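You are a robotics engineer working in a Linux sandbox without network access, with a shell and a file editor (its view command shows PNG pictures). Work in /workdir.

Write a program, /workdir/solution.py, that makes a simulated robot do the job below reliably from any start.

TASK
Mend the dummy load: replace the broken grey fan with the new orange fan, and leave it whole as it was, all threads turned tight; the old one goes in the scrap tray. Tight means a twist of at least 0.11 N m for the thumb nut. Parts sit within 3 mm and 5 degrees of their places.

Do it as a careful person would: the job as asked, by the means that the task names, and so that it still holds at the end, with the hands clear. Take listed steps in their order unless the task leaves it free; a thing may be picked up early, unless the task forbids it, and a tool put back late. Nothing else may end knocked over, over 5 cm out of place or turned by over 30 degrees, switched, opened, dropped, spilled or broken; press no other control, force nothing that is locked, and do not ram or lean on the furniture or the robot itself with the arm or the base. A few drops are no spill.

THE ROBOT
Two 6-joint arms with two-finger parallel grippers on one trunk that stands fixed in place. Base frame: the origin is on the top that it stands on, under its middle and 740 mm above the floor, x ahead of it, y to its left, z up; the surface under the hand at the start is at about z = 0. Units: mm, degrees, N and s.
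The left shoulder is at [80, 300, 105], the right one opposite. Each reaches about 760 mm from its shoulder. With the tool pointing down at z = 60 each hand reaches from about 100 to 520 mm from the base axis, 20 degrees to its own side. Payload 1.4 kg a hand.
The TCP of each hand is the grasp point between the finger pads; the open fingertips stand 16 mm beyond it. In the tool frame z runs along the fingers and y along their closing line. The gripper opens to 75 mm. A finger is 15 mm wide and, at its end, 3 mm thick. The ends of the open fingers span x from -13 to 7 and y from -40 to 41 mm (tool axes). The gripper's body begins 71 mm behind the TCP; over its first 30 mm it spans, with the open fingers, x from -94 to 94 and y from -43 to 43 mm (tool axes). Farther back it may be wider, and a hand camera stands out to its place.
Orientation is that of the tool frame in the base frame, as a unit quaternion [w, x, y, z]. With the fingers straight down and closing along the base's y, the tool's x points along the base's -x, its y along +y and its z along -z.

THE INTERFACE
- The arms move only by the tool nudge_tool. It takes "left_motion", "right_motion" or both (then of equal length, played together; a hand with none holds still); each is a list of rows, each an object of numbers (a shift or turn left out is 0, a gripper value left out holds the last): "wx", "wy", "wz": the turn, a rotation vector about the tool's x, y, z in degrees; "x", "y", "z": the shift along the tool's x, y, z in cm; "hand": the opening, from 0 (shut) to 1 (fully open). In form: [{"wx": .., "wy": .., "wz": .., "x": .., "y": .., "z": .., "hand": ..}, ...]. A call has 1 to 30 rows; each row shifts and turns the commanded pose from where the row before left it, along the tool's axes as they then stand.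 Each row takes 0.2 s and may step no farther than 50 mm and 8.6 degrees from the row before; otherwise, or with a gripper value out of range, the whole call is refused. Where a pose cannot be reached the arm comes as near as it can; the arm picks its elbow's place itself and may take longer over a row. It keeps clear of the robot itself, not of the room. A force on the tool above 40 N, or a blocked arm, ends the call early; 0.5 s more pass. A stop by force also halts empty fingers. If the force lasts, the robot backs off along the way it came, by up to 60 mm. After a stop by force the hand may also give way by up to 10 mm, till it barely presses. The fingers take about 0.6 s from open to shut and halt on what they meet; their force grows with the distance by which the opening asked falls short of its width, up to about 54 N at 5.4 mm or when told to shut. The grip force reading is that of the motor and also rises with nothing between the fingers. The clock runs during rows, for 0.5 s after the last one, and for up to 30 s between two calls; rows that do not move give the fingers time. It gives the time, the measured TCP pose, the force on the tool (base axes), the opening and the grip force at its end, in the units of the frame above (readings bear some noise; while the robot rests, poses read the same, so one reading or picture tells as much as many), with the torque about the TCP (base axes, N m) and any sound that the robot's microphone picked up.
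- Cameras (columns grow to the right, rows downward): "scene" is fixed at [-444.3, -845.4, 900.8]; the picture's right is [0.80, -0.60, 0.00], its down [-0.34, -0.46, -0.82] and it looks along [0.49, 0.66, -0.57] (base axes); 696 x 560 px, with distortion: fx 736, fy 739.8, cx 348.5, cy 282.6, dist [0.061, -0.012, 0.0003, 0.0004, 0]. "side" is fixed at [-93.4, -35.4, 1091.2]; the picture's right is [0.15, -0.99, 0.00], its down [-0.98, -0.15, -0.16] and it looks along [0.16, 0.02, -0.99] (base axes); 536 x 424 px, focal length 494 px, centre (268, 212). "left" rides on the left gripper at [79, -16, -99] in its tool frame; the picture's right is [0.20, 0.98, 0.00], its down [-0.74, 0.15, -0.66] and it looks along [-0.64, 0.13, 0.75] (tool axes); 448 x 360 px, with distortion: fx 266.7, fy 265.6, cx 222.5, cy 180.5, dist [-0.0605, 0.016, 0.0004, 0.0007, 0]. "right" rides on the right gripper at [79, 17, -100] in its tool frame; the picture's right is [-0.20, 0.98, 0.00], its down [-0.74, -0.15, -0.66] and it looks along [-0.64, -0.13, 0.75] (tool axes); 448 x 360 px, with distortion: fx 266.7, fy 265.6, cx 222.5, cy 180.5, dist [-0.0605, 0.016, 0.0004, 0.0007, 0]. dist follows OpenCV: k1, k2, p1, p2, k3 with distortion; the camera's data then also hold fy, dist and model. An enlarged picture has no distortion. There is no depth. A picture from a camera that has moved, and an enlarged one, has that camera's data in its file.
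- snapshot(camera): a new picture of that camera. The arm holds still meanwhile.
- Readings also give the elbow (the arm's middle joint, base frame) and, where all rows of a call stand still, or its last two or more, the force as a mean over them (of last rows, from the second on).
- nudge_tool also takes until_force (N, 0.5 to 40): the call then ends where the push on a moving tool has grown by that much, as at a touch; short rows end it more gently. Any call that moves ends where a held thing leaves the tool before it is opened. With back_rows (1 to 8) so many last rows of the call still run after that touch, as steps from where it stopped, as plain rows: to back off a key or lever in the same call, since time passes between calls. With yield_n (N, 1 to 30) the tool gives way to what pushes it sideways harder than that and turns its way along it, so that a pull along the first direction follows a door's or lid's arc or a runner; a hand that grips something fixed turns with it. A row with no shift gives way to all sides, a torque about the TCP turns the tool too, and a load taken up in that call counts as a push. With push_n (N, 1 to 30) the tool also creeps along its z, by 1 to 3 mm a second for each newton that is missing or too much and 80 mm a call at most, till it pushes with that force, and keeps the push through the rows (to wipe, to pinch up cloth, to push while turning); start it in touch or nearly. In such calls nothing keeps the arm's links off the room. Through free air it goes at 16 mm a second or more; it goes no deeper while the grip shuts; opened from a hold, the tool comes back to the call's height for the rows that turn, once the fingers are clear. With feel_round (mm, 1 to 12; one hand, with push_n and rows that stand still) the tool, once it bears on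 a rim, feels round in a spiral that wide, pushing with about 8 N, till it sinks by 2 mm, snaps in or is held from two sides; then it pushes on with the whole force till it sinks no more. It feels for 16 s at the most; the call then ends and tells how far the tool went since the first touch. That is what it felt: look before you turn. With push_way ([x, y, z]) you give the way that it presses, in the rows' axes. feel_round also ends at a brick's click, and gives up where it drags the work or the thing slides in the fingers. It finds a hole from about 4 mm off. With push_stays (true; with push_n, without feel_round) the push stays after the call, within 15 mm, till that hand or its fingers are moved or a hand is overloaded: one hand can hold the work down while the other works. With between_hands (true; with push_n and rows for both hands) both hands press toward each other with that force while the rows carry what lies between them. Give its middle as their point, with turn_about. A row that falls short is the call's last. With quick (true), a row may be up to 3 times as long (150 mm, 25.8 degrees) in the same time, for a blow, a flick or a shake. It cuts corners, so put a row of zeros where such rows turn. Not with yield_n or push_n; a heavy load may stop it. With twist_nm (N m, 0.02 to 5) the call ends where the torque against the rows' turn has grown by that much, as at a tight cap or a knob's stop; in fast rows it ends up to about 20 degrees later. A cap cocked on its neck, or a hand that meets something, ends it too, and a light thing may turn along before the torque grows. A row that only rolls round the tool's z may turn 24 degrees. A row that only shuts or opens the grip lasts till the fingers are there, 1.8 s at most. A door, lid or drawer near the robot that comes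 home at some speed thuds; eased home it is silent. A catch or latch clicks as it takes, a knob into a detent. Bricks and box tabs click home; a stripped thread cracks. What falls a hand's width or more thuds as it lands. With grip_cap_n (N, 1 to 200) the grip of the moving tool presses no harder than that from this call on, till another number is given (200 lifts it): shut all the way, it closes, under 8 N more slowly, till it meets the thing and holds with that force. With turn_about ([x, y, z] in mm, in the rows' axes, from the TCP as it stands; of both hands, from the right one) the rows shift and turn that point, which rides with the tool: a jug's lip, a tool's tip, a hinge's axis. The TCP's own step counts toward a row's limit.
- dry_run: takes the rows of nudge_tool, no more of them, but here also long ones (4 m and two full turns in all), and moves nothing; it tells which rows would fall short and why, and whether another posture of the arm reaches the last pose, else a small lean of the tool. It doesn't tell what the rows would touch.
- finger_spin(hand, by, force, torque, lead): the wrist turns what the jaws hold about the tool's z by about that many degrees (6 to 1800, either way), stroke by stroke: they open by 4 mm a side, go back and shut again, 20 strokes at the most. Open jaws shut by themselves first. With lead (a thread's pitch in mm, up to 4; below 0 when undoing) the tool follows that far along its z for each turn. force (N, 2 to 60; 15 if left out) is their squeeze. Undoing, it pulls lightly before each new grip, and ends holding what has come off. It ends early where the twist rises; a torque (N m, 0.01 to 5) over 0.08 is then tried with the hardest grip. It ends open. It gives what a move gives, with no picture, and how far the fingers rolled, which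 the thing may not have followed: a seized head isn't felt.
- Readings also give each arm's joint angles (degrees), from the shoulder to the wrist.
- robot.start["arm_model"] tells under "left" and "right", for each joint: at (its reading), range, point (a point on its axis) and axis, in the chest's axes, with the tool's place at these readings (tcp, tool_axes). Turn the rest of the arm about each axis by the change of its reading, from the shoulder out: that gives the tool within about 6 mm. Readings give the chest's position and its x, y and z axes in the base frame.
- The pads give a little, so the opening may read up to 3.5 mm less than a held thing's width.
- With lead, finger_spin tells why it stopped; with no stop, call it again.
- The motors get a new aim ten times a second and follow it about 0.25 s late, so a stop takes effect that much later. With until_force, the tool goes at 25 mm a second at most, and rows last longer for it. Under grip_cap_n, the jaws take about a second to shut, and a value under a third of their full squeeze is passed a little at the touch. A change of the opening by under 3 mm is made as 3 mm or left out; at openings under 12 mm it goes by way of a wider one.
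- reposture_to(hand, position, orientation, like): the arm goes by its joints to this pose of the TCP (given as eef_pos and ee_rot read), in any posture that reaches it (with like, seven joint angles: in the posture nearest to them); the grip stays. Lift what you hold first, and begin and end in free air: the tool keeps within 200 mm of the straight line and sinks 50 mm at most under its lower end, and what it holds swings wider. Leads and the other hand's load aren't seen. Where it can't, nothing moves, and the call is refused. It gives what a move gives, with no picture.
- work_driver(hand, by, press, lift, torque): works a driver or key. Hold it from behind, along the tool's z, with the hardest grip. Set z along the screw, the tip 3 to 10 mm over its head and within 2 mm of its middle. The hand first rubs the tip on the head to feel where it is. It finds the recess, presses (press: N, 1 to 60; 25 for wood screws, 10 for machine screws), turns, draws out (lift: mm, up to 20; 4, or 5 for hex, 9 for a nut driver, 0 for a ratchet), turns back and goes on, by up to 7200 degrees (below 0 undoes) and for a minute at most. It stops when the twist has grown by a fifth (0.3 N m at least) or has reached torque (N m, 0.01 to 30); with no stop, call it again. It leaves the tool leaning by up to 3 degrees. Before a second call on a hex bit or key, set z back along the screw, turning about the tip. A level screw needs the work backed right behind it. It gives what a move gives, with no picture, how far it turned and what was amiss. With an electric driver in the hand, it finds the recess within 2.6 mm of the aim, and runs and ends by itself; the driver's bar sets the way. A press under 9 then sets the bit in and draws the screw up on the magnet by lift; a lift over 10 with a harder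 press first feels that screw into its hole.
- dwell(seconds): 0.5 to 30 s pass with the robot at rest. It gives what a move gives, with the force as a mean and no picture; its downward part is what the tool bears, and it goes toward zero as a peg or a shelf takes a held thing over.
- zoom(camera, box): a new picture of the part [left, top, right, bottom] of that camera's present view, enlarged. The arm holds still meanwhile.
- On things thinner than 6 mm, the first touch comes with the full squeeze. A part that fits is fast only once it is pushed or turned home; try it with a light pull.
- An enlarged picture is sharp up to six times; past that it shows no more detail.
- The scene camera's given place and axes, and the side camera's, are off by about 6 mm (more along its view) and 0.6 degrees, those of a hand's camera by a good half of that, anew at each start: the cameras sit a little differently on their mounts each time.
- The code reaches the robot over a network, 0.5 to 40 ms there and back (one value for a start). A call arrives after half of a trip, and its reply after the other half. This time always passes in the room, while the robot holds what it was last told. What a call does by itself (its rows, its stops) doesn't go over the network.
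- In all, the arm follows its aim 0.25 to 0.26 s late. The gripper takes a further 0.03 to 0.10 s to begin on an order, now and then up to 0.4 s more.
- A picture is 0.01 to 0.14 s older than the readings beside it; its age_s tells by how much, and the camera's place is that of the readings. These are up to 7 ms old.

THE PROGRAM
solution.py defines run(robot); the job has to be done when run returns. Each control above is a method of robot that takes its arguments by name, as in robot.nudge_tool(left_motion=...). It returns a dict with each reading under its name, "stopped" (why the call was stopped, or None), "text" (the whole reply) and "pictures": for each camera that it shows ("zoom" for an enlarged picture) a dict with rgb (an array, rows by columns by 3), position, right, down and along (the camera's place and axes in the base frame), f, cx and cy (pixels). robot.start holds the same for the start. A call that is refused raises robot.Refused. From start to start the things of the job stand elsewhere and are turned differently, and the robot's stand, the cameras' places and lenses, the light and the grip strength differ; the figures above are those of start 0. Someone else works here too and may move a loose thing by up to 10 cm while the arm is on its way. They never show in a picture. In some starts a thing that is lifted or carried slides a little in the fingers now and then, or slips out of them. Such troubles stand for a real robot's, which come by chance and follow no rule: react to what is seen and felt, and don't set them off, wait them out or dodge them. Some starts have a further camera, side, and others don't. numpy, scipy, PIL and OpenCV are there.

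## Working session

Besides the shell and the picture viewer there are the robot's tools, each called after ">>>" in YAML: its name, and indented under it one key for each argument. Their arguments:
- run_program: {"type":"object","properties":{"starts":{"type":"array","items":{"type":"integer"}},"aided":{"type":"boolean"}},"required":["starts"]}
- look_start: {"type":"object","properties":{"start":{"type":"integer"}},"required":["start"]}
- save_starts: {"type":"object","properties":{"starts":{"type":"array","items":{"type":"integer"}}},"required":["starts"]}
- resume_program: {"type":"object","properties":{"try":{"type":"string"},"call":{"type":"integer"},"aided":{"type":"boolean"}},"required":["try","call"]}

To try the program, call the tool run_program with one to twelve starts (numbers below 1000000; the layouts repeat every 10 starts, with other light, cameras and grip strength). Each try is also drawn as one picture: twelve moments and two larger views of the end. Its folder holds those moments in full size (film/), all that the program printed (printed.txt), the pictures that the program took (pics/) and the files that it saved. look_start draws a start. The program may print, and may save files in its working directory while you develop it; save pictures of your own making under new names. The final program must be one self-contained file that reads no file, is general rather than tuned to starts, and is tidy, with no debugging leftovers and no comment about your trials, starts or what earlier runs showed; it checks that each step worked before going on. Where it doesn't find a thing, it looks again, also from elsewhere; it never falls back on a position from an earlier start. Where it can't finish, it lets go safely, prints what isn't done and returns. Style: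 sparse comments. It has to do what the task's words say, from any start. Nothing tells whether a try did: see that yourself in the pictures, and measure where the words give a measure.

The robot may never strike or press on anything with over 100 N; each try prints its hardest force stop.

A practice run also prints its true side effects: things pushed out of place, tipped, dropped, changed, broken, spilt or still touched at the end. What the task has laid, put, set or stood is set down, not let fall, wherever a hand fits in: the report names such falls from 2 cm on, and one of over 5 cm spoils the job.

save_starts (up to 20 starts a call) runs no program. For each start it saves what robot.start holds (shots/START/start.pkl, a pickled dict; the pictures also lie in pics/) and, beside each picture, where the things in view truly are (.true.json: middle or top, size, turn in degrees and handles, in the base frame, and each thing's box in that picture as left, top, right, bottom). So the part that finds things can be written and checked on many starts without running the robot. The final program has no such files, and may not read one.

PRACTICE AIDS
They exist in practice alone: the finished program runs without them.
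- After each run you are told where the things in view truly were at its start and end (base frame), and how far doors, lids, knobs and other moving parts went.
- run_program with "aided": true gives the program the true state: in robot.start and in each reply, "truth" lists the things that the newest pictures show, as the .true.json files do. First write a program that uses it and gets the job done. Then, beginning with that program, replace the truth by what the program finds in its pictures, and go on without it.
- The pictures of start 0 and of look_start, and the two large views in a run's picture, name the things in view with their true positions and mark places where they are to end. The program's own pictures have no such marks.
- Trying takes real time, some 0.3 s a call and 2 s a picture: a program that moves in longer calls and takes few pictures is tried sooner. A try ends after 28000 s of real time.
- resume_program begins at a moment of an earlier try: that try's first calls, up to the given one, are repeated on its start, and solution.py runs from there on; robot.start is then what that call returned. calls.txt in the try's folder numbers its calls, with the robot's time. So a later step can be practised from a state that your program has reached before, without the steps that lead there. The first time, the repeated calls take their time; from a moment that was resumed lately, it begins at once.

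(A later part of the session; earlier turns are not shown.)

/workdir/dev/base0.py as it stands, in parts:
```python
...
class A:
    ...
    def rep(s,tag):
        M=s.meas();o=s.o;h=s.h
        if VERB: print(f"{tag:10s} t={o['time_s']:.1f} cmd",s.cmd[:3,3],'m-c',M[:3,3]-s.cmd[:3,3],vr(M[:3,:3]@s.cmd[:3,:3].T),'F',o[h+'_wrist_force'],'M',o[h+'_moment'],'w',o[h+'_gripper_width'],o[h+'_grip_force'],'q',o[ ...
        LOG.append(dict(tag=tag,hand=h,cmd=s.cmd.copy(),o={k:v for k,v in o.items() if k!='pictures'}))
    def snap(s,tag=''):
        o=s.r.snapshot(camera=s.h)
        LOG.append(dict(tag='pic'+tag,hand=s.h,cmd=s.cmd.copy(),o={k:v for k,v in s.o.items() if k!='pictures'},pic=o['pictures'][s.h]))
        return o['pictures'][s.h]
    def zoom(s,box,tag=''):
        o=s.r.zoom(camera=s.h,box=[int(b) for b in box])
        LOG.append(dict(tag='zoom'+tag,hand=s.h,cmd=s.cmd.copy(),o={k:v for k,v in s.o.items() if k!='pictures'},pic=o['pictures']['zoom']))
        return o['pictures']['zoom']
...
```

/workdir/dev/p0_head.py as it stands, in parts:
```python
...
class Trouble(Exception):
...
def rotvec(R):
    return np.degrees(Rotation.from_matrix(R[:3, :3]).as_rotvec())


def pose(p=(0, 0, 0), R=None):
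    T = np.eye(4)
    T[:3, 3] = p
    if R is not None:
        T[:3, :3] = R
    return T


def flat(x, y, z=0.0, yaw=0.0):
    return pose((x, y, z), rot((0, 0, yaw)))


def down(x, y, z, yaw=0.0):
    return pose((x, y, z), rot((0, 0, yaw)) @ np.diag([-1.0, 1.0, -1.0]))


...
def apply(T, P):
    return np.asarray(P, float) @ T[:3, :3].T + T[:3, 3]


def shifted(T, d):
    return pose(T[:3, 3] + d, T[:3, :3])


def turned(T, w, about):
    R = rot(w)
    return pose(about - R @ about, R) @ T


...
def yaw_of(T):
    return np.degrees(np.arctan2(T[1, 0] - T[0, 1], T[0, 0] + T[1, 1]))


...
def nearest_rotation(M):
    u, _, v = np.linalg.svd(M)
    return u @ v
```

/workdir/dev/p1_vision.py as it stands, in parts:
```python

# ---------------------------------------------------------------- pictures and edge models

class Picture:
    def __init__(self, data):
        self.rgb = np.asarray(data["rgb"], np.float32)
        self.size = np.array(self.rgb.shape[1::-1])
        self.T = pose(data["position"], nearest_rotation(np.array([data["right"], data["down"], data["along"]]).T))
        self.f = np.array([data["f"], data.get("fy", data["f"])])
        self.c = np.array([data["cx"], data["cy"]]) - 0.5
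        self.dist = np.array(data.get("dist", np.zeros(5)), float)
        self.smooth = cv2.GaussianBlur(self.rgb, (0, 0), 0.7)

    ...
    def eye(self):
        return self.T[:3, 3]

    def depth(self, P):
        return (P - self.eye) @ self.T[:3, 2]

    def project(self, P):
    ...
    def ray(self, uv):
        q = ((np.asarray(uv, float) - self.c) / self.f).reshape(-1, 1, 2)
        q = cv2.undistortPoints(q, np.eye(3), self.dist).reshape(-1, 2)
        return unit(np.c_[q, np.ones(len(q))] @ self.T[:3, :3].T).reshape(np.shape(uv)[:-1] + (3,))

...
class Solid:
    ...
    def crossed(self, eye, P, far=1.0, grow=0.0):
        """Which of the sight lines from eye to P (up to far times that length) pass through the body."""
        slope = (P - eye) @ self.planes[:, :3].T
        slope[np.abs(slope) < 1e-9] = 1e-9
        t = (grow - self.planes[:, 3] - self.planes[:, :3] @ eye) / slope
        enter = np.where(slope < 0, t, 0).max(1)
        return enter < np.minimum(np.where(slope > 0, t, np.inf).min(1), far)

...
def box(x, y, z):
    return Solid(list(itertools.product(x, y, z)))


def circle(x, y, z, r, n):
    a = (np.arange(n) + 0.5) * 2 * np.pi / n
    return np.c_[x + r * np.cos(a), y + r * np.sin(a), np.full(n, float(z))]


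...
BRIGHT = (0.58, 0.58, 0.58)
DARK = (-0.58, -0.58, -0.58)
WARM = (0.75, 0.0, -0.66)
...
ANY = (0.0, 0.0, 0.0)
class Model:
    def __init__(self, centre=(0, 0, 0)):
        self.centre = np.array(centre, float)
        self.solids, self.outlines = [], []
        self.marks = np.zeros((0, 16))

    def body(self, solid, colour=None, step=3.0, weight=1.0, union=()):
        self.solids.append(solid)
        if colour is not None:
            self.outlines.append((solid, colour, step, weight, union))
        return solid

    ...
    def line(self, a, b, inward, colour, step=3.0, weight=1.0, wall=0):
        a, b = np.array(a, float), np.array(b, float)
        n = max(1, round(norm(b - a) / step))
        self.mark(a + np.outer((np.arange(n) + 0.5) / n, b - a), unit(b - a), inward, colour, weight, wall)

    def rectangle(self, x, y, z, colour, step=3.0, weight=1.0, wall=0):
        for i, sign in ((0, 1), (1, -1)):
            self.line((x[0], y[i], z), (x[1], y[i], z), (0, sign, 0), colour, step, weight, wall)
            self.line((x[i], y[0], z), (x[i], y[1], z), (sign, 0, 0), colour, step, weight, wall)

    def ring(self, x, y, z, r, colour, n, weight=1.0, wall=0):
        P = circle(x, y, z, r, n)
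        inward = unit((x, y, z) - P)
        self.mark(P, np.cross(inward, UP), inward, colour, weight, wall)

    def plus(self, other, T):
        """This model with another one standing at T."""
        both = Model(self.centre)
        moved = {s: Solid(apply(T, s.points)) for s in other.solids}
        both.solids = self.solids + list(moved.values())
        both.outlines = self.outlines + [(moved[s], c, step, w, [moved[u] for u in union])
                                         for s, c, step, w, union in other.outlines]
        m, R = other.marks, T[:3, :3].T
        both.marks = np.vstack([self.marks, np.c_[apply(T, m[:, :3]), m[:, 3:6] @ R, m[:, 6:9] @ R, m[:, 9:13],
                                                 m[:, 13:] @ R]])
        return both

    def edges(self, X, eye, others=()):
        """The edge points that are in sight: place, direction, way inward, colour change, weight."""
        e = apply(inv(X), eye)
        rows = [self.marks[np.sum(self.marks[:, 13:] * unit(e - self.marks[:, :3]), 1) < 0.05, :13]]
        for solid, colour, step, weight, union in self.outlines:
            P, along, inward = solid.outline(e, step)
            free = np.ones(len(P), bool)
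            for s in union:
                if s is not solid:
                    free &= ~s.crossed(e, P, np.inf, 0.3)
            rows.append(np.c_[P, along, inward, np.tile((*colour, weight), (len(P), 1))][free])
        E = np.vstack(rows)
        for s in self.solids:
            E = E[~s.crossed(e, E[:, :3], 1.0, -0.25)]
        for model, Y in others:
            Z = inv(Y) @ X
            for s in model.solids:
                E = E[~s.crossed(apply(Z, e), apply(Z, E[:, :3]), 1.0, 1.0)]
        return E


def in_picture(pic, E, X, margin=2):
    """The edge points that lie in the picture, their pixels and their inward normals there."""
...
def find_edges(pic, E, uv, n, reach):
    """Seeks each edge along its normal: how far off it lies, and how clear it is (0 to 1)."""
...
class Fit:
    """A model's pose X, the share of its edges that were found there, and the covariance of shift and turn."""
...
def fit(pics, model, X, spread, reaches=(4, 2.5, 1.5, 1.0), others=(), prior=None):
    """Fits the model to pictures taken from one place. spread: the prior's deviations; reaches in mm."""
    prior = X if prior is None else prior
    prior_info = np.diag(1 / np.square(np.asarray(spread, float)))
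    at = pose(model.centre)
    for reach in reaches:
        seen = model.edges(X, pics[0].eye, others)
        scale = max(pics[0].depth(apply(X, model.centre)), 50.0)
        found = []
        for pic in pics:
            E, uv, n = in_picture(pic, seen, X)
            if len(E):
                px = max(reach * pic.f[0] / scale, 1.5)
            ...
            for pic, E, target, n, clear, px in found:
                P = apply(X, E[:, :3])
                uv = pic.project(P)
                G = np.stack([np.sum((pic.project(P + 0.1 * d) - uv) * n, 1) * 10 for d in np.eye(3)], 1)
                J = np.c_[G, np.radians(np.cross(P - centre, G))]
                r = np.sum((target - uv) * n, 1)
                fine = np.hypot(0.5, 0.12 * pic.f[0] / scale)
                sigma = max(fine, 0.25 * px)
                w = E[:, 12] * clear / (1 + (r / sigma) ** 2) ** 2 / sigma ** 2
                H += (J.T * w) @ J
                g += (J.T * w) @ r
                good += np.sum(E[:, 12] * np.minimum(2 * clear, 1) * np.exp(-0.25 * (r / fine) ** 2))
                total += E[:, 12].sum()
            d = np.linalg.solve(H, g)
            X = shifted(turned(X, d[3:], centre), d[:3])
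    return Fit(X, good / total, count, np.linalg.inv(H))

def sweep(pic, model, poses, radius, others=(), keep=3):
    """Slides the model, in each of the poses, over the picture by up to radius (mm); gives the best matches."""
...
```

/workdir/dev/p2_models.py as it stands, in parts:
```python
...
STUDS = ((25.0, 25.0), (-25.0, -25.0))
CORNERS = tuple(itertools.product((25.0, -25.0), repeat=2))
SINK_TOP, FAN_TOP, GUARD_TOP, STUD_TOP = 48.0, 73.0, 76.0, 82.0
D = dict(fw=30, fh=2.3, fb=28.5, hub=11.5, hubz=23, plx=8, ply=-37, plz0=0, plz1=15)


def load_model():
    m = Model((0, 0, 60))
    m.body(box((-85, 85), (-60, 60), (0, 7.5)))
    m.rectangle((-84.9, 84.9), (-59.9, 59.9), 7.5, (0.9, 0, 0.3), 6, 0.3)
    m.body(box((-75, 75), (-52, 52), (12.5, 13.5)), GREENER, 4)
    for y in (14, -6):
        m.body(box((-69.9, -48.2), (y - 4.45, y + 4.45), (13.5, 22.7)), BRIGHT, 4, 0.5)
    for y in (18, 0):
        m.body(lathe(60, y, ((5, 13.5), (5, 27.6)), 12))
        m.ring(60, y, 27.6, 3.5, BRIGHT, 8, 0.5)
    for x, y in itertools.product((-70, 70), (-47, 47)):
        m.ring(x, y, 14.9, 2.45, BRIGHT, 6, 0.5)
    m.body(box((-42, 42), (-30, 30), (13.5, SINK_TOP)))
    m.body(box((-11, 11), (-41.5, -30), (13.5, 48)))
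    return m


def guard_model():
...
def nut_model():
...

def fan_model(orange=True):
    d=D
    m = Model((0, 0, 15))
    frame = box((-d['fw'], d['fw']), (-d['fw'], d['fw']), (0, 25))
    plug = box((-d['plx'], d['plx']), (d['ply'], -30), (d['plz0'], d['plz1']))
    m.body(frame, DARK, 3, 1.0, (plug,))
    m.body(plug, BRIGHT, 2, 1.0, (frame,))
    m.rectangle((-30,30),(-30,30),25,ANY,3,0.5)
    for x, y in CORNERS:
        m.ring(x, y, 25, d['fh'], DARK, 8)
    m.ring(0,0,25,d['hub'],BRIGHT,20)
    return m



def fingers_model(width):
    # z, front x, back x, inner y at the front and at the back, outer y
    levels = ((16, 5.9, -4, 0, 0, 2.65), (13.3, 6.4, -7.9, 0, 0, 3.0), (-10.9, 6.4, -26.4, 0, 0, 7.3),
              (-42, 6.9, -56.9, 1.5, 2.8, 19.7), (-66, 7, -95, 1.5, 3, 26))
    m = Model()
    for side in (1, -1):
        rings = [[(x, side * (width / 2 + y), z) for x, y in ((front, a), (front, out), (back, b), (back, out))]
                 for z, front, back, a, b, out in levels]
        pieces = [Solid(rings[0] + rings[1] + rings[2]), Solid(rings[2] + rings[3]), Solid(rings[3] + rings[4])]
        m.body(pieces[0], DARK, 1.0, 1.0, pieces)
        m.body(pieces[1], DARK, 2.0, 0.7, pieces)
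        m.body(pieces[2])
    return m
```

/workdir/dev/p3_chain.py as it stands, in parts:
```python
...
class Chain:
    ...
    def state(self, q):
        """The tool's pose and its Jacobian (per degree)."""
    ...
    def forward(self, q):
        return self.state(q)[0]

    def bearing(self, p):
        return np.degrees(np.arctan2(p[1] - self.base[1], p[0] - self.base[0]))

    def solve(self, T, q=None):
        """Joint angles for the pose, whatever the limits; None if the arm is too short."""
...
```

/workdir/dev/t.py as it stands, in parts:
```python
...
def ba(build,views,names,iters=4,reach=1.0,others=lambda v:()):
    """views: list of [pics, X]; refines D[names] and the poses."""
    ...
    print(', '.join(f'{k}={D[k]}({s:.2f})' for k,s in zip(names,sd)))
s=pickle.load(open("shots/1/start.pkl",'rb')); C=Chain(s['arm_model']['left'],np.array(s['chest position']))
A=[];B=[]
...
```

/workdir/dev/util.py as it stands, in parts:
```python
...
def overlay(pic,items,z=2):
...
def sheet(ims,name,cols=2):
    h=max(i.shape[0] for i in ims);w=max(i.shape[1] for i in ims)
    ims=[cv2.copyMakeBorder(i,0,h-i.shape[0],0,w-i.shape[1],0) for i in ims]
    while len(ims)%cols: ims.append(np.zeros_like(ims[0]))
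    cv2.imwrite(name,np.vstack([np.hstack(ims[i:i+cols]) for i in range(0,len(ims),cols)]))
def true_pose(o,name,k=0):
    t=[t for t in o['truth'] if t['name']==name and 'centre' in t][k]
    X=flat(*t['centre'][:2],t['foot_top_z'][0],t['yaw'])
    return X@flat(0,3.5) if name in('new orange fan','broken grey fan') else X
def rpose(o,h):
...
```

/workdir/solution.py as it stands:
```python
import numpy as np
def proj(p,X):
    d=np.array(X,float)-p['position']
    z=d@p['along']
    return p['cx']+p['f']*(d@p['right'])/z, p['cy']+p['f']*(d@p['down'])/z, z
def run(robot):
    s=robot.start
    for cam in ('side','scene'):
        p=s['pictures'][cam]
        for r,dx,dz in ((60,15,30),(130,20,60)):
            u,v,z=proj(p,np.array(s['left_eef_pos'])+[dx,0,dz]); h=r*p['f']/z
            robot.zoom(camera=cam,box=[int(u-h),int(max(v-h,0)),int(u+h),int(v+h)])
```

View /workdir/v/a.png

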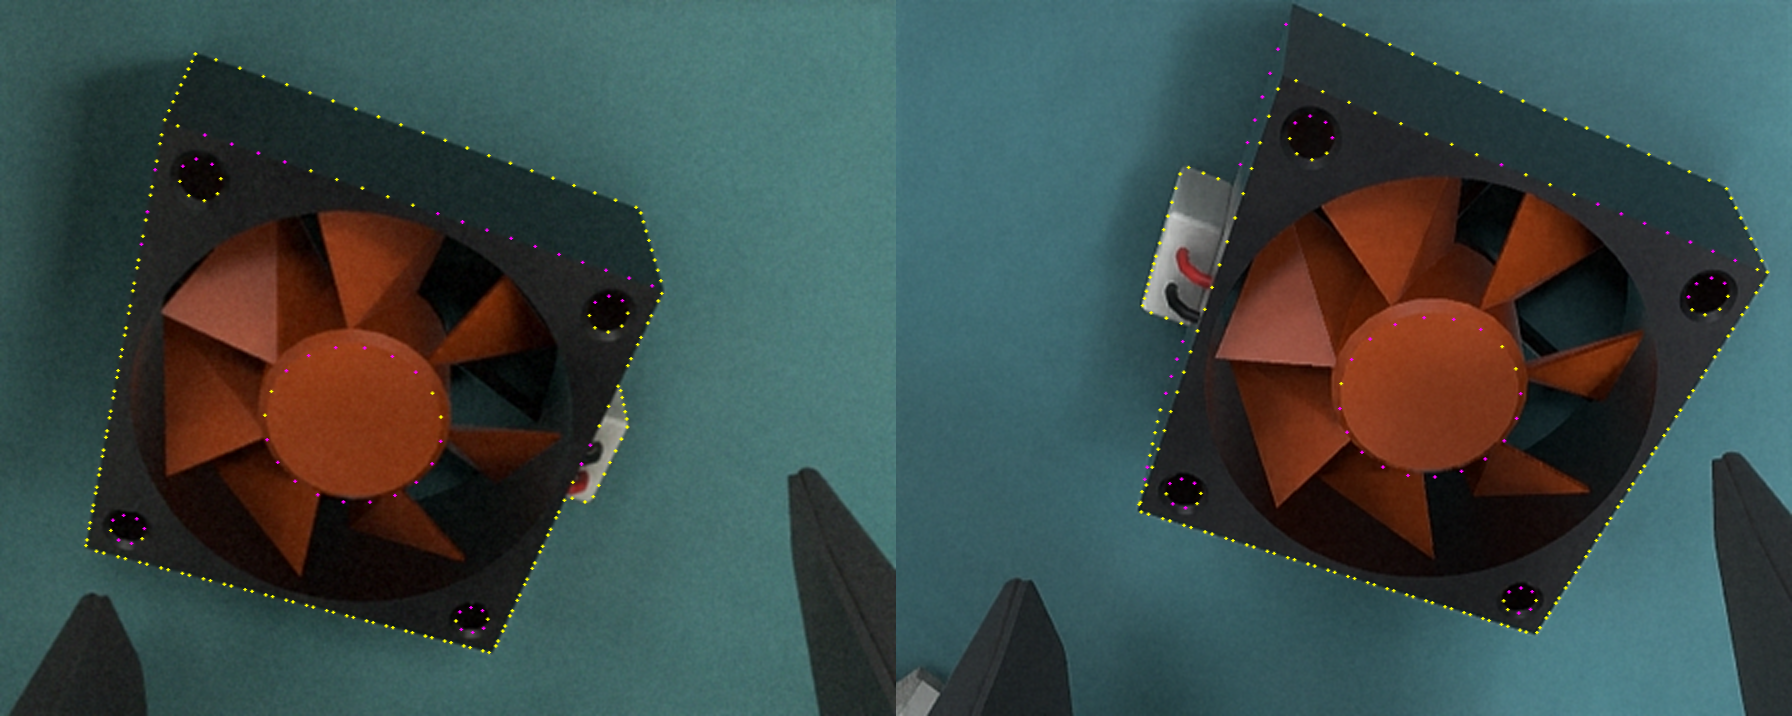

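```bash
cd /workdir; python3 - <<'E'
p='dev/p2_models.py'; s=open(p).read()
s=s.replace("D = dict(fw=30, fh=2.3, fb=28.5, hub=11.5, hubz=23, plx=8, ply=-37, plz0=0, plz1=15)","D = dict(fw=30, fh=2.3, fhz=24, fc=3.1, fb=28.3, hub=11.4, hubz=22.5, hub2=12.5, hub2z=21.5, plx=6.75, ply=-36.9, plz0=0, plz1=15,a0=0,a1=0,z0=20,z1=20)")
s=s.replace("""        m.ring(x, y, 25, d['fh'], DARK, 8)
    m.ring(0,0,25,d['hub'],BRIGHT,20)
""","""        m.ring(x, y, d['fhz'], d['fh'], DARK, 10, 1.0, -1)
        m.ring(x, y, 25, d['fc'], DARK, 10, 0.7, 1)
    if orange:
        m.ring(0, 0, 25, d['fb'], WARM, 48, 0.7, 1)
        m.ring(0,0,d['hub2z'],d['hub2'],BRIGHT,28,1.0,-1)
        for k in range(7):
            R = rot((0, 0, k * 360 / 7+d['a0']))
            m.line(R @ (14, 0, d['z0']), R @ (25, d['a1'], d['z1']), R @ (0, d['sg'], 0), (0.9, 0.3, 0), 2.0)
""")
s=s.replace("frame = box((-d['fw'], d['fw']), (-d['fw'], d['fw']), (0, 25))","frame = box((-d['fw'], d['fw']), (-d['fw'], d['fw']), (0, 25))")
s=s.replace("    m.body(frame, DARK, 3, 1.0, (plug,))","    m.body(frame, DARK, 3, 1.0, (plug,))\n    m.see_through.append(frame)").replace("D = dict(","D = dict(sg=1,")
open(p,'w').write(s)
p='dev/p1_vision.py'; s=open(p).read()
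s=s.replace("self.solids, self.outlines = [], []","self.solids, self.outlines, self.see_through = [], [], []")
s=s.replace("        both.solids = self.solids + list(moved.values())\n","        both.solids = self.solids + list(moved.values())\n        both.see_through = self.see_through + [moved[s] for s in other.see_through]\n")
s=s.replace("""            E = E[~s.crossed(e, E[:, :3], 1.0, -0.25)]
""","""            hidden = s.crossed(e, E[:, :3], 1.0, -0.25)
            if s in self.see_through:
                hidden &= (E[:, :3] @ s.planes[:, :3].T + s.planes[:, 3]).max(1) > -0.2
            E = E[~hidden]
""")
open(p,'w').write(s)
E
cat dev/ba.py > dev/t.py; cat >> dev/t.py <<'E'
views=[]; M=fan_model(False); ims=[]
for d in ('runs/006_start1','runs/006_start6'):
    L=[l for l in pickle.load(open(d+'/log.pkl','rb')) if 'pic' in l]
    for i,l in enumerate(L):
        if l['tag']!='picF': continue
        p=Picture(l['pic']); z=Picture(L[i+1]['pic']); X0=true_pose(l['o'],'new orange fan')
        fs=[fit([z],M,X,[20]*3+[2]*3,(4,3,2,1.5,1)) for X in sweep(z,M,[X0@flat(0,0,0,a) for a in (-4,0,4)],20,keep=4)]
        f=max(fs,key=lambda f:f.share); print(np.array([f.share for f in fs]),gap(X0,f.X)); views.append([[p,z],f.X])
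z=views[6][0][1]; X=views[6][1]; e=apply(inv(X),z.eye)
for zz in (18,21,23):
  for pts in ([(1333,367),(1348,441),(1423,472),(1497,446),(1527,372),(1483,312),(1393,304)],[(1217,358),(1277,507),(1434,558),(1588,491),(1641,333)]):
    r=z.ray((np.array(pts)-[896,0])/2-.25)@X[:3,:3]; P=e+r*(zz-e[2])/r[:,2:]
    print(zz,np.hypot(P[:,0],P[:,1]),np.degrees(np.arctan2(P[:,1],P[:,0]))%(360/7))
pickle.dump([v[1] for v in views],open('dev/resF.pkl','wb'))
E
dev/mk dev/t.py
```

```text
[0.83 0.26 0.29 0.25] [ 9.52 -0.57  0.81 -0.85  0.39  4.11]
[0.86 0.22 0.36 0.21] [ 9.55  0.36  0.78 -0.95  0.3   4.09]
[0.85 0.4  0.48 0.27] [ 6.92  5.01  1.27 -0.89 -0.21  4.15]
[0.91 0.27 0.2  0.32] [ 6.48 -6.42  0.12 -0.85  0.7   3.79]
[0.94 0.94 0.37 0.31] [-1.18 -5.45 -1.89 -1.38  2.06  1.39]
[0.9  0.9  0.36 0.33] [ 0.51 -4.36 -2.   -1.46  2.03  1.27]
[0.84 0.84 0.36 0.3 ] [-0.24 -2.79 -1.06 -2.27  1.42  1.64]
[0.38 0.28 0.25 0.24] [-0.04 -4.17 -3.21  0.51 -0.49  2.99]
18 [12.3  14.69 15.34 14.85 12.91 10.77 10.61] [30.71 27.81 21.19 11.52  9.03  9.07 21.78]
18 [27.3  29.55 30.31 29.54 27.44] [30.03 28.9  25.32 21.42 20.45]
21 [12.44 13.38 13.33 13.21 12.62 11.86 12.02] [22.88 22.14 20.46 15.91 16.81 14.79 18.9 ]
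21 [27.1  27.87 27.99 27.79 27.14] [26.46 26.23 25.22 23.97 24.05]
23 [12.66 12.58 11.99 12.16 12.56 12.64 12.97] [17.82 17.72 19.84 19.48 22.13 18.03 17.33]
23 [27.02 26.79 26.45 26.65 27.  ] [24.05 24.26 25.15 25.85 26.49]
```

```bash
cd /workdir; sed -i "s/sg=1,/sg=-1,/; s/a0=0,a1=0,z0=20,z1=20/a0=18.8,a1=2.6,z0=22.3,z1=22.2/" dev/p2_models.py; cat dev/ba.py > dev/t.py; cat >> dev/t.py <<'E'
views=[]; M=fan_model(); ims=[]
for d in ('runs/006_start1','runs/006_start6'):
    L=[l for l in pickle.load(open(d+'/log.pkl','rb')) if 'pic' in l]
    for i,l in enumerate(L):
        if l['tag']!='picF': continue
        p=Picture(l['pic']); z=Picture(L[i+1]['pic']); X0=true_pose(l['o'],'new orange fan')
        fs=[fit([z],M,X,[20]*3+[2]*3,(4,3,2,1.5,1)) for X in sweep(z,M,[X0@flat(0,0,0,a) for a in (-4,0,4)],20,keep=4)]
        f=max(fs,key=lambda f:f.share); print(np.array([f.share for f in fs]),gap(X0,f.X)); views.append([[p,z],f.X])
ba(fan_model,views,'fh fhz fc fb hub2 hub2z plx ply plz0 plz1 a0 a1 z0 z1'.split(),6,1.2)
M=fan_model(); sheet([overlay(views[k][0][1],[(M,views[k][1])]) for k in (1,7)],'v/a.png')
E
dev/mk dev/t.py
```

```text
[0.72 0.51 0.15 0.21] [ 9.51 -0.59  0.84 -0.99  0.55  4.2 ]
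[0.76 0.49 0.18 0.22] [ 9.51  0.35  0.82 -1.06  0.49  4.16]
[0.74 0.74 0.18 0.35] [ 6.94  4.99  1.32 -1.01 -0.32  4.19]
[0.8  0.24 0.18 0.17] [ 6.45 -6.41  0.16 -0.82  0.82  3.85]
[0.82 0.82 0.26 0.22] [-1.19 -5.47 -1.91 -1.37  2.18  1.49]
[0.8  0.8  0.29 0.25] [ 0.49 -4.37 -1.98 -1.46  2.13  1.35]
[0.76 0.76 0.26 0.24] [-0.25 -2.81 -1.04 -2.32  1.52  1.74]
[0.69 0.66 0.26 0.19] [-2.15 -5.6  -3.39 -0.91  1.88  1.29]
0 share 0.766 pixoff [0.03 0.06] maxd 2.1
1 share 0.756 pixoff [0.03 0.06] maxd 1.46
2 share 0.794 pixoff [0.03 0.06] maxd 0.8
3 share 0.836 pixoff [0.03 0.05] maxd 0.16
4 share 0.839 pixoff [0.03 0.05] maxd 0.04
5 share 0.84 pixoff [0.03 0.05] maxd 0.02
fh=2.55(0.03), fhz=24.09(0.08), fc=3.19(0.02), fb=28.2(0.03), hub2=12.51(0.04), hub2z=21.7(0.10), plx=6.75(0.05), ply=-36.91(0.04), plz0=0.16(0.22), plz1=14.91(0.11), a0=21.19(0.10), a1=1.69(0.06), z0=21.95(0.08), z1=21.89(0.07)
```

View /workdir/v/a.png

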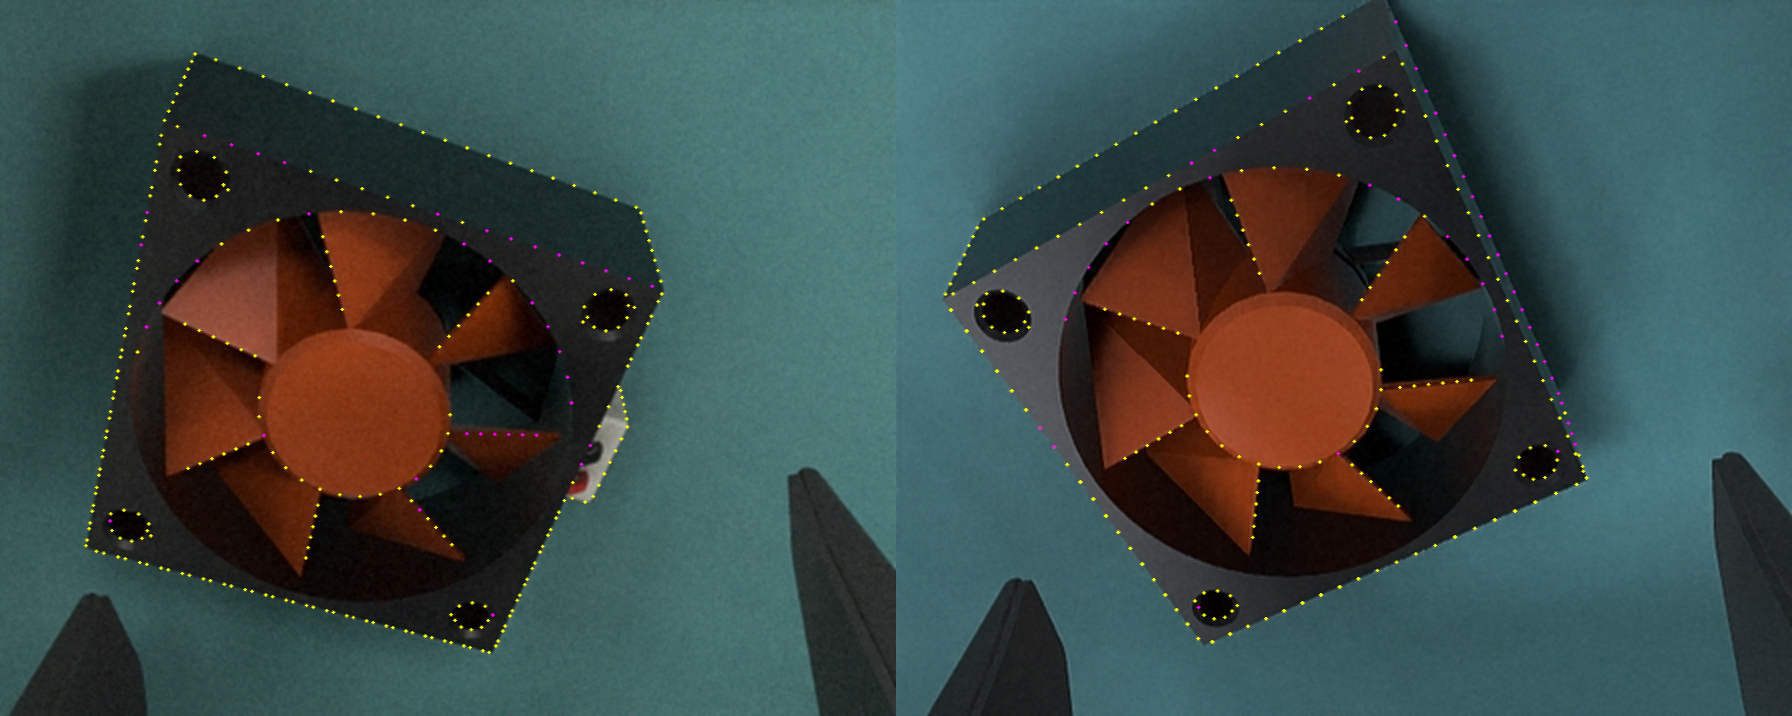

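```bash
cd /workdir; python3 - <<'E'
p='dev/p2_models.py'; s=open(p).read()
i=s.index('def fan_model'); j=s.index('def fingers_model')
s=s[:i]+'''def fan_model(orange):
    m = Model((0, 0, 15))
    frame, plug = box((-30, 30), (-30, 30), (0, 25)), box((-6.75, 6.75), (-36.9, -30), (0, 15))
    m.body(frame, DARK, 3, 1.0, (plug,))
    m.see_through.append(frame)
    m.body(plug, BRIGHT, 2, 1.0, (frame,))
    m.rectangle((-30, 30), (-30, 30), 25, ANY, 3, 0.5)
    for x, y in CORNERS:
        m.ring(x, y, 24.1, 2.55, DARK, 10, 1.0, -1)
        m.ring(x, y, 25, 3.2, DARK, 10, 0.7, 1)
    if orange:
        m.ring(0, 0, 25, 28.2, WARM, 48, 0.7, 1)
        m.ring(0, 0, 21.7, 12.5, BRIGHT, 28, 1.0, -1)
        for k in range(7):
            R = rot((0, 0, 21.2 + k * 360 / 7))
            m.line(R @ (14, 0, 21.9), R @ (25, 1.7, 21.9), R @ (0, -1, 0), (0.9, 0.3, 0), 2.0)
    return m


'''+s[j:]
s=s[:s.index('D = dict(')]+'D = dict()\n'+s[s.index('\n\ndef load_model'):]
open(p,'w').write(s)
p='dev/p1_vision.py'; s=open(p).read()
s=s.replace('''spread: the prior's deviations; reaches in mm."""''','''spread: the prior's covariance; reaches in mm."""''')
s=s.replace("    prior_info = np.diag(1 / np.square(np.asarray(spread, float)))\n","    prior_info = np.linalg.inv(spread if np.ndim(spread) == 2 else np.diag(np.square(spread)))\n")
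s=s.replace("w = E[:, 12] * clear / (1 + (r / sigma) ** 2) ** 2 / sigma ** 2","w = 0.5 * E[:, 12] * clear / (1 + (r / sigma) ** 2) ** 2 / sigma ** 2")
s=s.replace("    def __init__(self, data):\n        self.rgb","    def __init__(self, data, T=None):\n        self.rgb")
s=s.replace("""        self.T = pose(data["position"], nearest_rotation(np.array([data["right"], data["down"], data["along"]]).T))
""","""        axes = np.array([data["right"], data["down"], data["along"]]).T
        self.T = pose(data["position"], nearest_rotation(axes)) if T is None else T
""")
open(p,'w').write(s)
E
cat > dev/p4_arm.py <<'E'

def carried_to(J, tool, point):
    """The tool's Jacobian, for a point that rides with the tool."""
    return np.vstack([J[:3] + np.radians(np.cross(J[3:].T, point - tool[:3, 3])).T, J[3:]])


class Arm:
    """One arm. Its true joint angles are the read ones plus offsets, which the cameras find out."""

    def __init__(self, robot, side):
        self.robot, self.side = robot, side
        start = robot.start
        self.chain = Chain(start["arm_model"][side], np.array(start["chest position"]))
        self.offset = np.zeros(6)
        # How far the aim has to lead each joint, upward and downward, before friction lets it move.
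        self.lead = np.array([[0.4, 0.85, 0.9, 0.65, 0.72, 0.8], [0.4, 1.05, 1.0, 0.75, 0.72, 0.85]])
        self.aim = None
        self.held = None
        self.note(start)
        self.view = Picture(start["pictures"][side])
        self.mount = inv(self.read) @ self.view.T
        self.calibrated = False

    def note(self, reply):
        w, x, y, z = reply[self.side + "_ee_rot"]
        self.reply = reply
        self.read = pose(reply[self.side + "_eef_pos"], Rotation.from_quat((x, y, z, w)).as_matrix())
        self.width = reply[self.side + "_gripper_width"]
        q = np.array(reply[self.side + "_joint angles"])[JOINTS]
        F, J = self.chain.state(q)
        weight = np.array([25, 25, 25, 150, 150, 150])
        self.q = q + np.linalg.solve(J.T * weight @ J + 500 * np.eye(6), J.T * weight @ gap(F, self.read))
        return reply

    @property
    def joints(self):
        return self.q + self.offset

    @property
    def tool(self):
        return self.chain.forward(self.joints)

    def slack(self, q):
        return self.chain.slack(None if q is None else q - self.offset)

    def resync(self):
        """Sets the aim, which cannot be read, to where the arm is."""
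        T = self.chain.forward(self.q)
        x, y, z, w = Rotation.from_matrix(T[:3, :3]).as_quat().tolist()
        self.aim = self.q.copy()
        self.note(self.robot.reposture_to(hand=self.side, position=T[:3, 3].tolist(), orientation=[w, x, y, z],
                                          like=self.reply[self.side + "_joint angles"]))

    def nudge(self, rows, **options):
        reply = self.note(self.robot.nudge_tool(**{self.side + "_motion": rows}, **options))
        if reply["stopped"] or options.keys() - {"grip_cap_n"}:
            self.aim = None
        return reply["stopped"]

    def play(self, aims, still=0, width=None, **options):
        """Takes the aim through these joint angles, a row for each. Tells why it was stopped, if it was."""
        rows, A = [], self.chain.forward(self.aim)
        for q in aims:
            B = self.chain.forward(q)
            while True:
                d, w = (B[:3, 3] - A[:3, 3]) @ A[:3, :3], rotvec(inv(A) @ B)
                n = np.ceil(max(norm(d) / 48, norm(w) / 8.4, 1e-6))
                rows.append(dict(zip(("x", "y", "z", "wx", "wy", "wz"), (np.r_[d / 10, w] / n).tolist())))
                A = A @ pose(d / n, rot(w / n))
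                if n == 1:
                    break
        rows += [{"x": 0.0} for _ in range(still)]
        if width is not None:
            rows[0]["hand"] = float(np.clip(width / 75, 0, 1))
        if len(aims):
            self.aim = np.array(aims[-1])
        for i in range(0, len(rows), 30):
            stopped = self.nudge(rows[i:i + 30], **options)
            if stopped:
                return stopped

    def follow(self, path, still=1, **options):
        """Moves through true joint angles, the aim leading each joint by its friction."""
        if self.aim is None:
            self.resync()
        before, at, aim, aims, way = self.q, self.q.copy(), self.aim.copy(), [], np.zeros(6)
        for q in path:
            q = np.clip(q - self.offset, self.chain.limits[:, 0] + 1.1, self.chain.limits[:, 1] - 1.1)
            moves = np.abs(q - at) > 0.04
            way = np.where(moves, np.sign(q - at), way)
            at = np.where(moves, q, at)
            aim = np.where(moves, q + np.where(way > 0, self.lead[0], -self.lead[1]),
                           np.clip(aim, at - 0.8 * self.lead[1], at + 0.8 * self.lead[0]))
            aims.append(aim)
        return self.play(aims, still, **options)

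    def line(self, T, step=20.0, start=None):
        """True joint angles along the straight way to a tool pose."""
        q = self.joints if start is None else start
        A = self.chain.forward(q)
        e = gap(A, T)
        n = int(max(norm(e[:3]) / step, norm(e[3:]) / min(7.0, step / 2))) + 1
        path = []
        for k in np.arange(1, n + 1) / n:
            q = self.chain.solve(pose(A[:3, 3] + k * e[:3], rot(k * e[3:]) @ A[:3, :3]), q)
            if q is None:
                raise Trouble("a place is out of the arm's reach")
            path.append(q)
        return path

    def go(self, T, step=20.0, **options):
        return self.follow(self.line(T, step), **options)

    def settle(self, T, within=(0.5, 0.5, 1.0, 0.6, 0.6, 0.6), point=(0, 0, 16), tries=5):
        """Brings a point of the tool close to its place at T, moving as few joints as will do."""
        within = np.array(within, float)
        subsets = [list(c) for n in range(1, 7) for c in itertools.combinations(range(6), n)]
        for attempt in range(tries + 1):
            tool, J = self.chain.state(self.joints)
            e = gap(tool @ pose(point), T @ pose(point)) / within
            if max(norm(e[:2]), abs(e[2]), norm(e[3:5]), abs(e[5])) < 1:
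                return True
            if attempt == tries:
                return False
            J = carried_to(J, tool, apply(tool, point)) / within[:, None]
            options = []
            for s in subsets:
                d = np.linalg.solve(J[:, s].T @ J[:, s] + 0.01 * np.eye(len(s)), J[:, s].T @ e)
                options.append((np.sum((J[:, s] @ d - e) ** 2) + np.sum((0.09 * J[:, s]) ** 2), s, d))
            _, s, d = min(options, key=lambda o: o[0])
            before, goal = self.q, self.joints
            goal[s] += d
            if self.follow([goal]):
                return False
            for j, step in zip(s, d):
                way = np.sign(step)
                if abs(step) > 0.04:
                    short = way * (goal[j] - self.joints[j])
                    stuck = way * (self.q[j] - before[j]) < 0.06
                    change = max(0.08, 0.6 * short) if stuck else 0.4 * short
                    self.lead[int(way < 0), j] = np.clip(self.lead[int(way < 0), j] + change, 0.25, 1.6)

    def grip(self, width, force=None):
        if self.aim is None:
            self.resync()
        self.play([], 1, width, **({} if force is None else {"grip_cap_n": force}))

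    # The hand's camera

    def picture(self, points=None, margin=0.0):
        """A picture, enlarged to hold the points with a margin (mm) if any are given."""
        T = self.tool @ self.mount
        if points is None:
            return Picture(self.robot.snapshot(camera=self.side)["pictures"][self.side], T)
        self.view.T = T
        return enlarged(self.robot, self.side, self.view, points, margin, T)

    def calibrate(self):
        """Finds how the camera sits on the hand from where it sees the fingers."""
        nominal, fingers = self.mount, fingers_model(self.width)
        pics = [self.picture(), self.picture(apply(self.tool, [(0, -48, 10), (0, 48, 10), (0, 0, -25)]), 8)]
        fits = [fit(pics, fingers, X, [3] * 3 + [0.3] * 3, (4, 3, 2, 1), prior=self.tool)
                for X in sweep(pics[0], fingers, [self.tool], 12)]
        best = max(fits, key=lambda f: f.share)
        if best.share > 0.6:
            self.mount, self.calibrated = inv(best.X) @ self.tool @ nominal, True
        return best.share

    def in_the_way(self):
        things = [(fingers_model(self.width), self.tool)]
        return things + ([(self.held.model, self.tool @ self.held.in_hand)] if self.held else [])


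def enlarged(robot, camera, view, points, margin, T=None):
    points = np.asarray(points, float)
    uv = np.clip(view.project(points), 0, view.size)
    pad = margin * view.f[0] / max(view.depth(points).mean(), 50.0)
    low, high = np.maximum(uv.min(0) - pad, 0), np.minimum(uv.max(0) + pad, view.size)
    half = view.size / 2 * np.clip(((high - low) / view.size).max(), 1 / 6, 1)
    middle = np.clip((low + high) / 2, half, view.size - half)
    corners = np.clip(np.rint([middle - half, middle + half]), 0, view.size).astype(int)
    return Picture(robot.zoom(camera=camera, box=corners.ravel().tolist())["pictures"]["zoom"], T)

E
cat > dev/p5_world.py <<'E'

# ---------------------------------------------------------------- where things are

class Thing:
    def __init__(self, name, model):
        self.name, self.model = name, model
        self.X = None
        self.in_hand = None
        self.doubt = (12.0, 6.0)

    @property
    def at(self):
        return self.X[:3, 3]


class Eyes:
    """Measures poses with the hand cameras, and learns the arms' joint offsets from them (a Kalman filter)."""

    PLAY = np.diag(np.square([0.15, 0.2, 0.2, 0.2, 0.15, 0.2]))
    PLANAR = [0, 1, 5]

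    def __init__(self, arms):
        self.arms = arms
        self.P = np.diag([1.5 ** 2] * 12 + [15.0 ** 2, 15.0 ** 2, 5.0 ** 2])
        self.anchor = None

    def move_anchor(self, X, doubt):
        self.anchor = np.array([X[0, 3], X[1, 3], yaw_of(X)])
        self.P[12:], self.P[:, 12:] = 0, 0
        self.P[12:, 12:] = np.diag(np.square([doubt[0], doubt[0], doubt[1]]))

    def match(self, pics, model, guess, spread, others, least=0.55):
        """Fits the model near the guess; where that is poor, it is sought over the whole range of doubt."""
        deviation = np.sqrt(np.diag(spread))
        reach, turn = 2.5 * deviation[:3].max(), 2.0 * deviation[5]
        best = Fit(guess)
        if reach < 6:
            best = fit(pics, model, guess, spread, (3, 2, 1.5, 1), others)
        if best.share < least + 0.15:
            centre, n = apply(guess, model.centre), int(min(turn, 180) / 4)
            poses = [turned(guess, (0, 0, 4 * k), centre) for k in range(-n, n + 1)]
            for X in sweep(pics[0], model, poses, max(reach, 8), others, 4):
                f = fit(pics, model, X, spread, (4, 3, 2, 1.5, 1), others, guess)
                best = max(best, f, key=lambda f: f.share)
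        return best

    def measure(self, arm, model, guess, doubt=None, pics=None, least=0.55):
        """The pose of a model that stands upright near the guess; doubt: mm and degrees, None for the anchor."""
        tool, J = arm.chain.state(arm.joints)
        centre = apply(guess, model.centre)
        J = carried_to(J, tool, centre)
        k = 6 * self.arms.index(arm)
        H = np.zeros((6, 15))
        H[:, k:k + 6] = -J
        S = J @ self.PLAY @ J.T + np.diag(np.square([0.4, 0.4, 0.6, 0.25, 0.25, 0.25]))
        if doubt is None:
            H[self.PLANAR, 12:] = np.eye(3)
        else:
            S[self.PLANAR, self.PLANAR] += np.square([doubt[0], doubt[0], doubt[1]])
        S += H @ self.P @ H.T
        if pics is None:
            corners = apply(guess, np.vstack([s.points for s in model.solids]))
            pics = [arm.picture(corners, 4 + 2.5 * np.sqrt(S.diagonal()[:2].max()))]
        f = self.match(pics, model, guess, S, arm.in_the_way(), least)
        if f.share < least:
            return None
        e = gap(guess @ pose(model.centre), f.X @ pose(model.centre))
        K = self.P @ H.T @ np.linalg.inv(S)
        d = K @ e
        if e @ np.linalg.solve(S, e) < 40:
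            self.P -= K @ (S - f.cov) @ K.T
            for i, a in enumerate(self.arms):
                a.offset = a.offset + d[6 * i:6 * i + 6]
            self.anchor += d[12:]
        elif doubt is None:
            self.move_anchor(f.X, (2, 1))
        return arm.tool @ inv(tool) @ f.X

    def in_hand(self, arm, doubt=(1.5, 3.0), least=0.5):
        """Measures anew how the held thing sits in the fingers; gives the picture, or None if it isn't there."""
        thing, tool = arm.held, arm.tool
        guess = tool @ thing.in_hand
        pic = arm.picture(apply(guess, np.vstack([s.points for s in thing.model.solids])), 4 + 2 * doubt[0])
        spread = np.diag(np.square([doubt[0]] * 3 + [doubt[1]] * 3))
        f = self.match([pic], thing.model, guess, spread, arm.in_the_way()[:1], least)
        if f.share < least:
            return None
        thing.in_hand = inv(tool) @ f.X
        return pic

E
cat > dev/harness.py <<'E'

# ======== development harness ========
import os, types, sys, pickle, time, json
np.set_printoptions(precision=2,suppress=True,linewidth=220)
_m=types.ModuleType(__name__); 
class Proxy:
    """Counts and logs the calls."""
    def __init__(s,robot): s._r=robot; s.start=robot.start; s.Refused=robot.Refused; s.n=0; s.truth=robot.start.get('truth'); s.t=0
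    def __reduce__(s): return (_proxy,())
    def __getattr__(s,name):
        def f(**k):
            s.n+=1
            o=getattr(s._r,name)(**k)
            if 'truth' in o: s.truth=o['truth']
            s.t=o.get('time_s',s.t)
            if name not in('zoom','snapshot','dry_run'):
                h=k.get('hand') or ('left' if 'left_motion' in k else 'right')
                extra={a:b for a,b in o.items() if not a.startswith(('left_','right_','chest','left j','right j')) and a not in('text','truth','pictures','time_s') and b}
                opts={a:b for a,b in k.items() if not a.endswith('_motion') and a not in('hand','position','orientation','like')}
                CALLS.write(f"#{s.n} t={s.t:.1f} {name} {h} rows={len(k.get(h+'_motion',[]))} {opts} p={o[h+'_eef_pos']} q={o[h+'_joint angles']} F={o[h+'_wrist_force']} M={o[h+'_moment']} w={o[h+'_gripper_width']} g={o[h+'_grip_force']} {extra}\n"); CALLS.flush()
                if extra or name=='finger_spin': print(f"   #{s.n} {name} {opts} w={o[h+'_gripper_width']} {extra}")
            return o
        return f
def _proxy(): return PROXY
def begin(robot):
    global PROXY,CALLS
    CALLS=open('moves.txt','w'); PROXY=Proxy(robot); os.makedirs('fits',exist_ok=True)
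    _m.__dict__.update(globals()); sys.modules[__name__]=_m
    return PROXY
def checkpoint(job,name):
    pickle.dump((job,PROXY.n),open(f'cp_{name}.pkl','wb')); print(f'== checkpoint {name} call {PROXY.n} t={PROXY.t:.0f}')
def restore(path):
    job,PROXY.n=pickle.load(open(path,'rb')); return job
def overlay(pic,items,z=2):
    im=cv2.resize(np.clip(pic.rgb,0,255).astype(np.uint8)[:,:,::-1],None,fx=z,fy=z,interpolation=cv2.INTER_CUBIC).copy()
    for model,X,others in items:
        E,uv,n=in_picture(pic,model.edges(X,pic.eye,others),X)
        if not len(E): continue
        off,clear=find_edges(pic,E,uv,n,2)
        for p,o,c in zip(uv,off,clear):
            q=((p+.5)*z-.5)*16
            cv2.circle(im,(int(q[0]),int(q[1])),14,(0,255,255) if (abs(o)<1 and c>.3) else (255,0,255),-1,cv2.LINE_AA,4)
    return im
_match=Eyes.match; NFIT=[0]
def match_logged(self,pics,model,guess,spread,others,least=0.55):
    t=time.process_time(); f=_match(self,pics,model,guess,spread,others,least); NFIT[0]+=1
    who=sys._getframe(1).f_code.co_name; name=f'fits/{PROXY.n:04d}_{NFIT[0]:03d}_{who}'
    CALLS.write(f"    fit {name} share={f.share:.2f} n={f.count} d={gap(guess@pose(model.centre),f.X@pose(model.centre))} sd={np.sqrt(np.diag(f.cov))} cpu={time.process_time()-t:.1f}\n")
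    if f.share<least+.1: print(f'   weak fit {name} share={f.share:.2f} n={f.count}')
    cv2.imwrite(name+'.jpg',overlay(pics[0],[(model,f.X,others)]))
    pickle.dump(dict(pics=[dict(rgb=p.rgb.astype(np.uint8),T=p.T,f=p.f,c=p.c,dist=p.dist) for p in pics],guess=guess,spread=spread,X=f.X,share=f.share,tool=others[0][1] if others else None,others=[o[1] for o in others]),open(name+'.pkl','wb'))
    return f
Eyes.match=match_logged
def true_pose(o,name,k=0):
    t=[t for t in o if t['name']==name and 'centre' in t][k]
    X=flat(*t['centre'][:2],t['foot_top_z'][0],t['yaw'])
    return X@flat(0,3.5) if name in('new orange fan','broken grey fan') else X
def say(*a):
    print(f'#{PROXY.n}',*a); CALLS.write('  '+' '.join(str(x) for x in a)+'\n')
E
cat > dev/build <<'E'
#!/bin/bash
cd /workdir; cat dev/p[0-9]_*.py dev/harness.py "$1" > solution.py; python3 -m py_compile solution.py
E
chmod +x dev/build
cat > dev/x1.py <<'E'
class J1:
    def __init__(s,robot):
        s.arms=[Arm(robot,'left'),Arm(robot,'right')]; s.eyes=Eyes(s.arms); s.robot=robot
        s.eyes.move_anchor(true_pose(robot.truth,'dummy load')@flat(4,-5,0,2),(10,4))
        s.on={'fan':True,'guard':True,0:True,1:True}
    def model(s):
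        m=load_model()
        if s.on['fan']: m.body(box((-30,30),(-30,30),(48,73)))
        if s.on['guard']: m=m.plus(guard_model(),flat(0,0,73))
        for k in (0,1):
            if s.on[k]: m=m.plus(nut_model(),flat(*STUDS[k],76))
        return m
    def look(s,a):
        x,y,yaw=s.eyes.anchor
        s.L=s.eyes.measure(a,s.model(),flat(x,y,0,yaw)); return s.L
    def across(s,a,T,**k):
        q=a.chain.solve(T); q0=a.joints; n=int(np.abs(q-q0).max()/5)+1
        a.follow([q0+(q-q0)*i/n for i in range(1,n+1)],**k)
def run(robot):
    robot=begin(robot); j=J1(robot); a=j.arms[0]
    a.go(shifted(a.tool,(0,0,150-a.tool[2,3])))
    say('calib',a.calibrate())
    x,y,yaw=j.eyes.anchor; b=a.chain.bearing((x,y))
    j.across(a,down(x,y,150,b),width=36)
    j.look(a); say(a.offset,j.eyes.anchor)
    rel=lambda z: flat(*STUDS[0],z)@down(0,0,0,b-yaw+45)
    j.across(a,j.L@rel(135)); j.look(a); say(a.offset,j.eyes.anchor)
    for z in (122,107,107):
        a.go(j.L@rel(z),8); ok=a.settle(j.L@rel(z)); e0=gap(a.tool,j.L@rel(z)); j.look(a); say(z,ok,e0,gap(a.tool,j.L@rel(z)),a.lead.ravel())
    checkpoint(j,'a')
    for i in range(3):
        o=a.note(robot.finger_spin(hand='left',by=-1800,lead=-0.7,force=20)); a.aim=None
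        print(o['text'][-420:]); say(gap(a.tool,j.L@rel(107))); a.picture()
        say([t for t in robot.truth if t['name']=='thumb nut'])
        if a.width<22: break
    checkpoint(j,'b')
E
dev/build dev/x1.py
```

```text
(no output)
```

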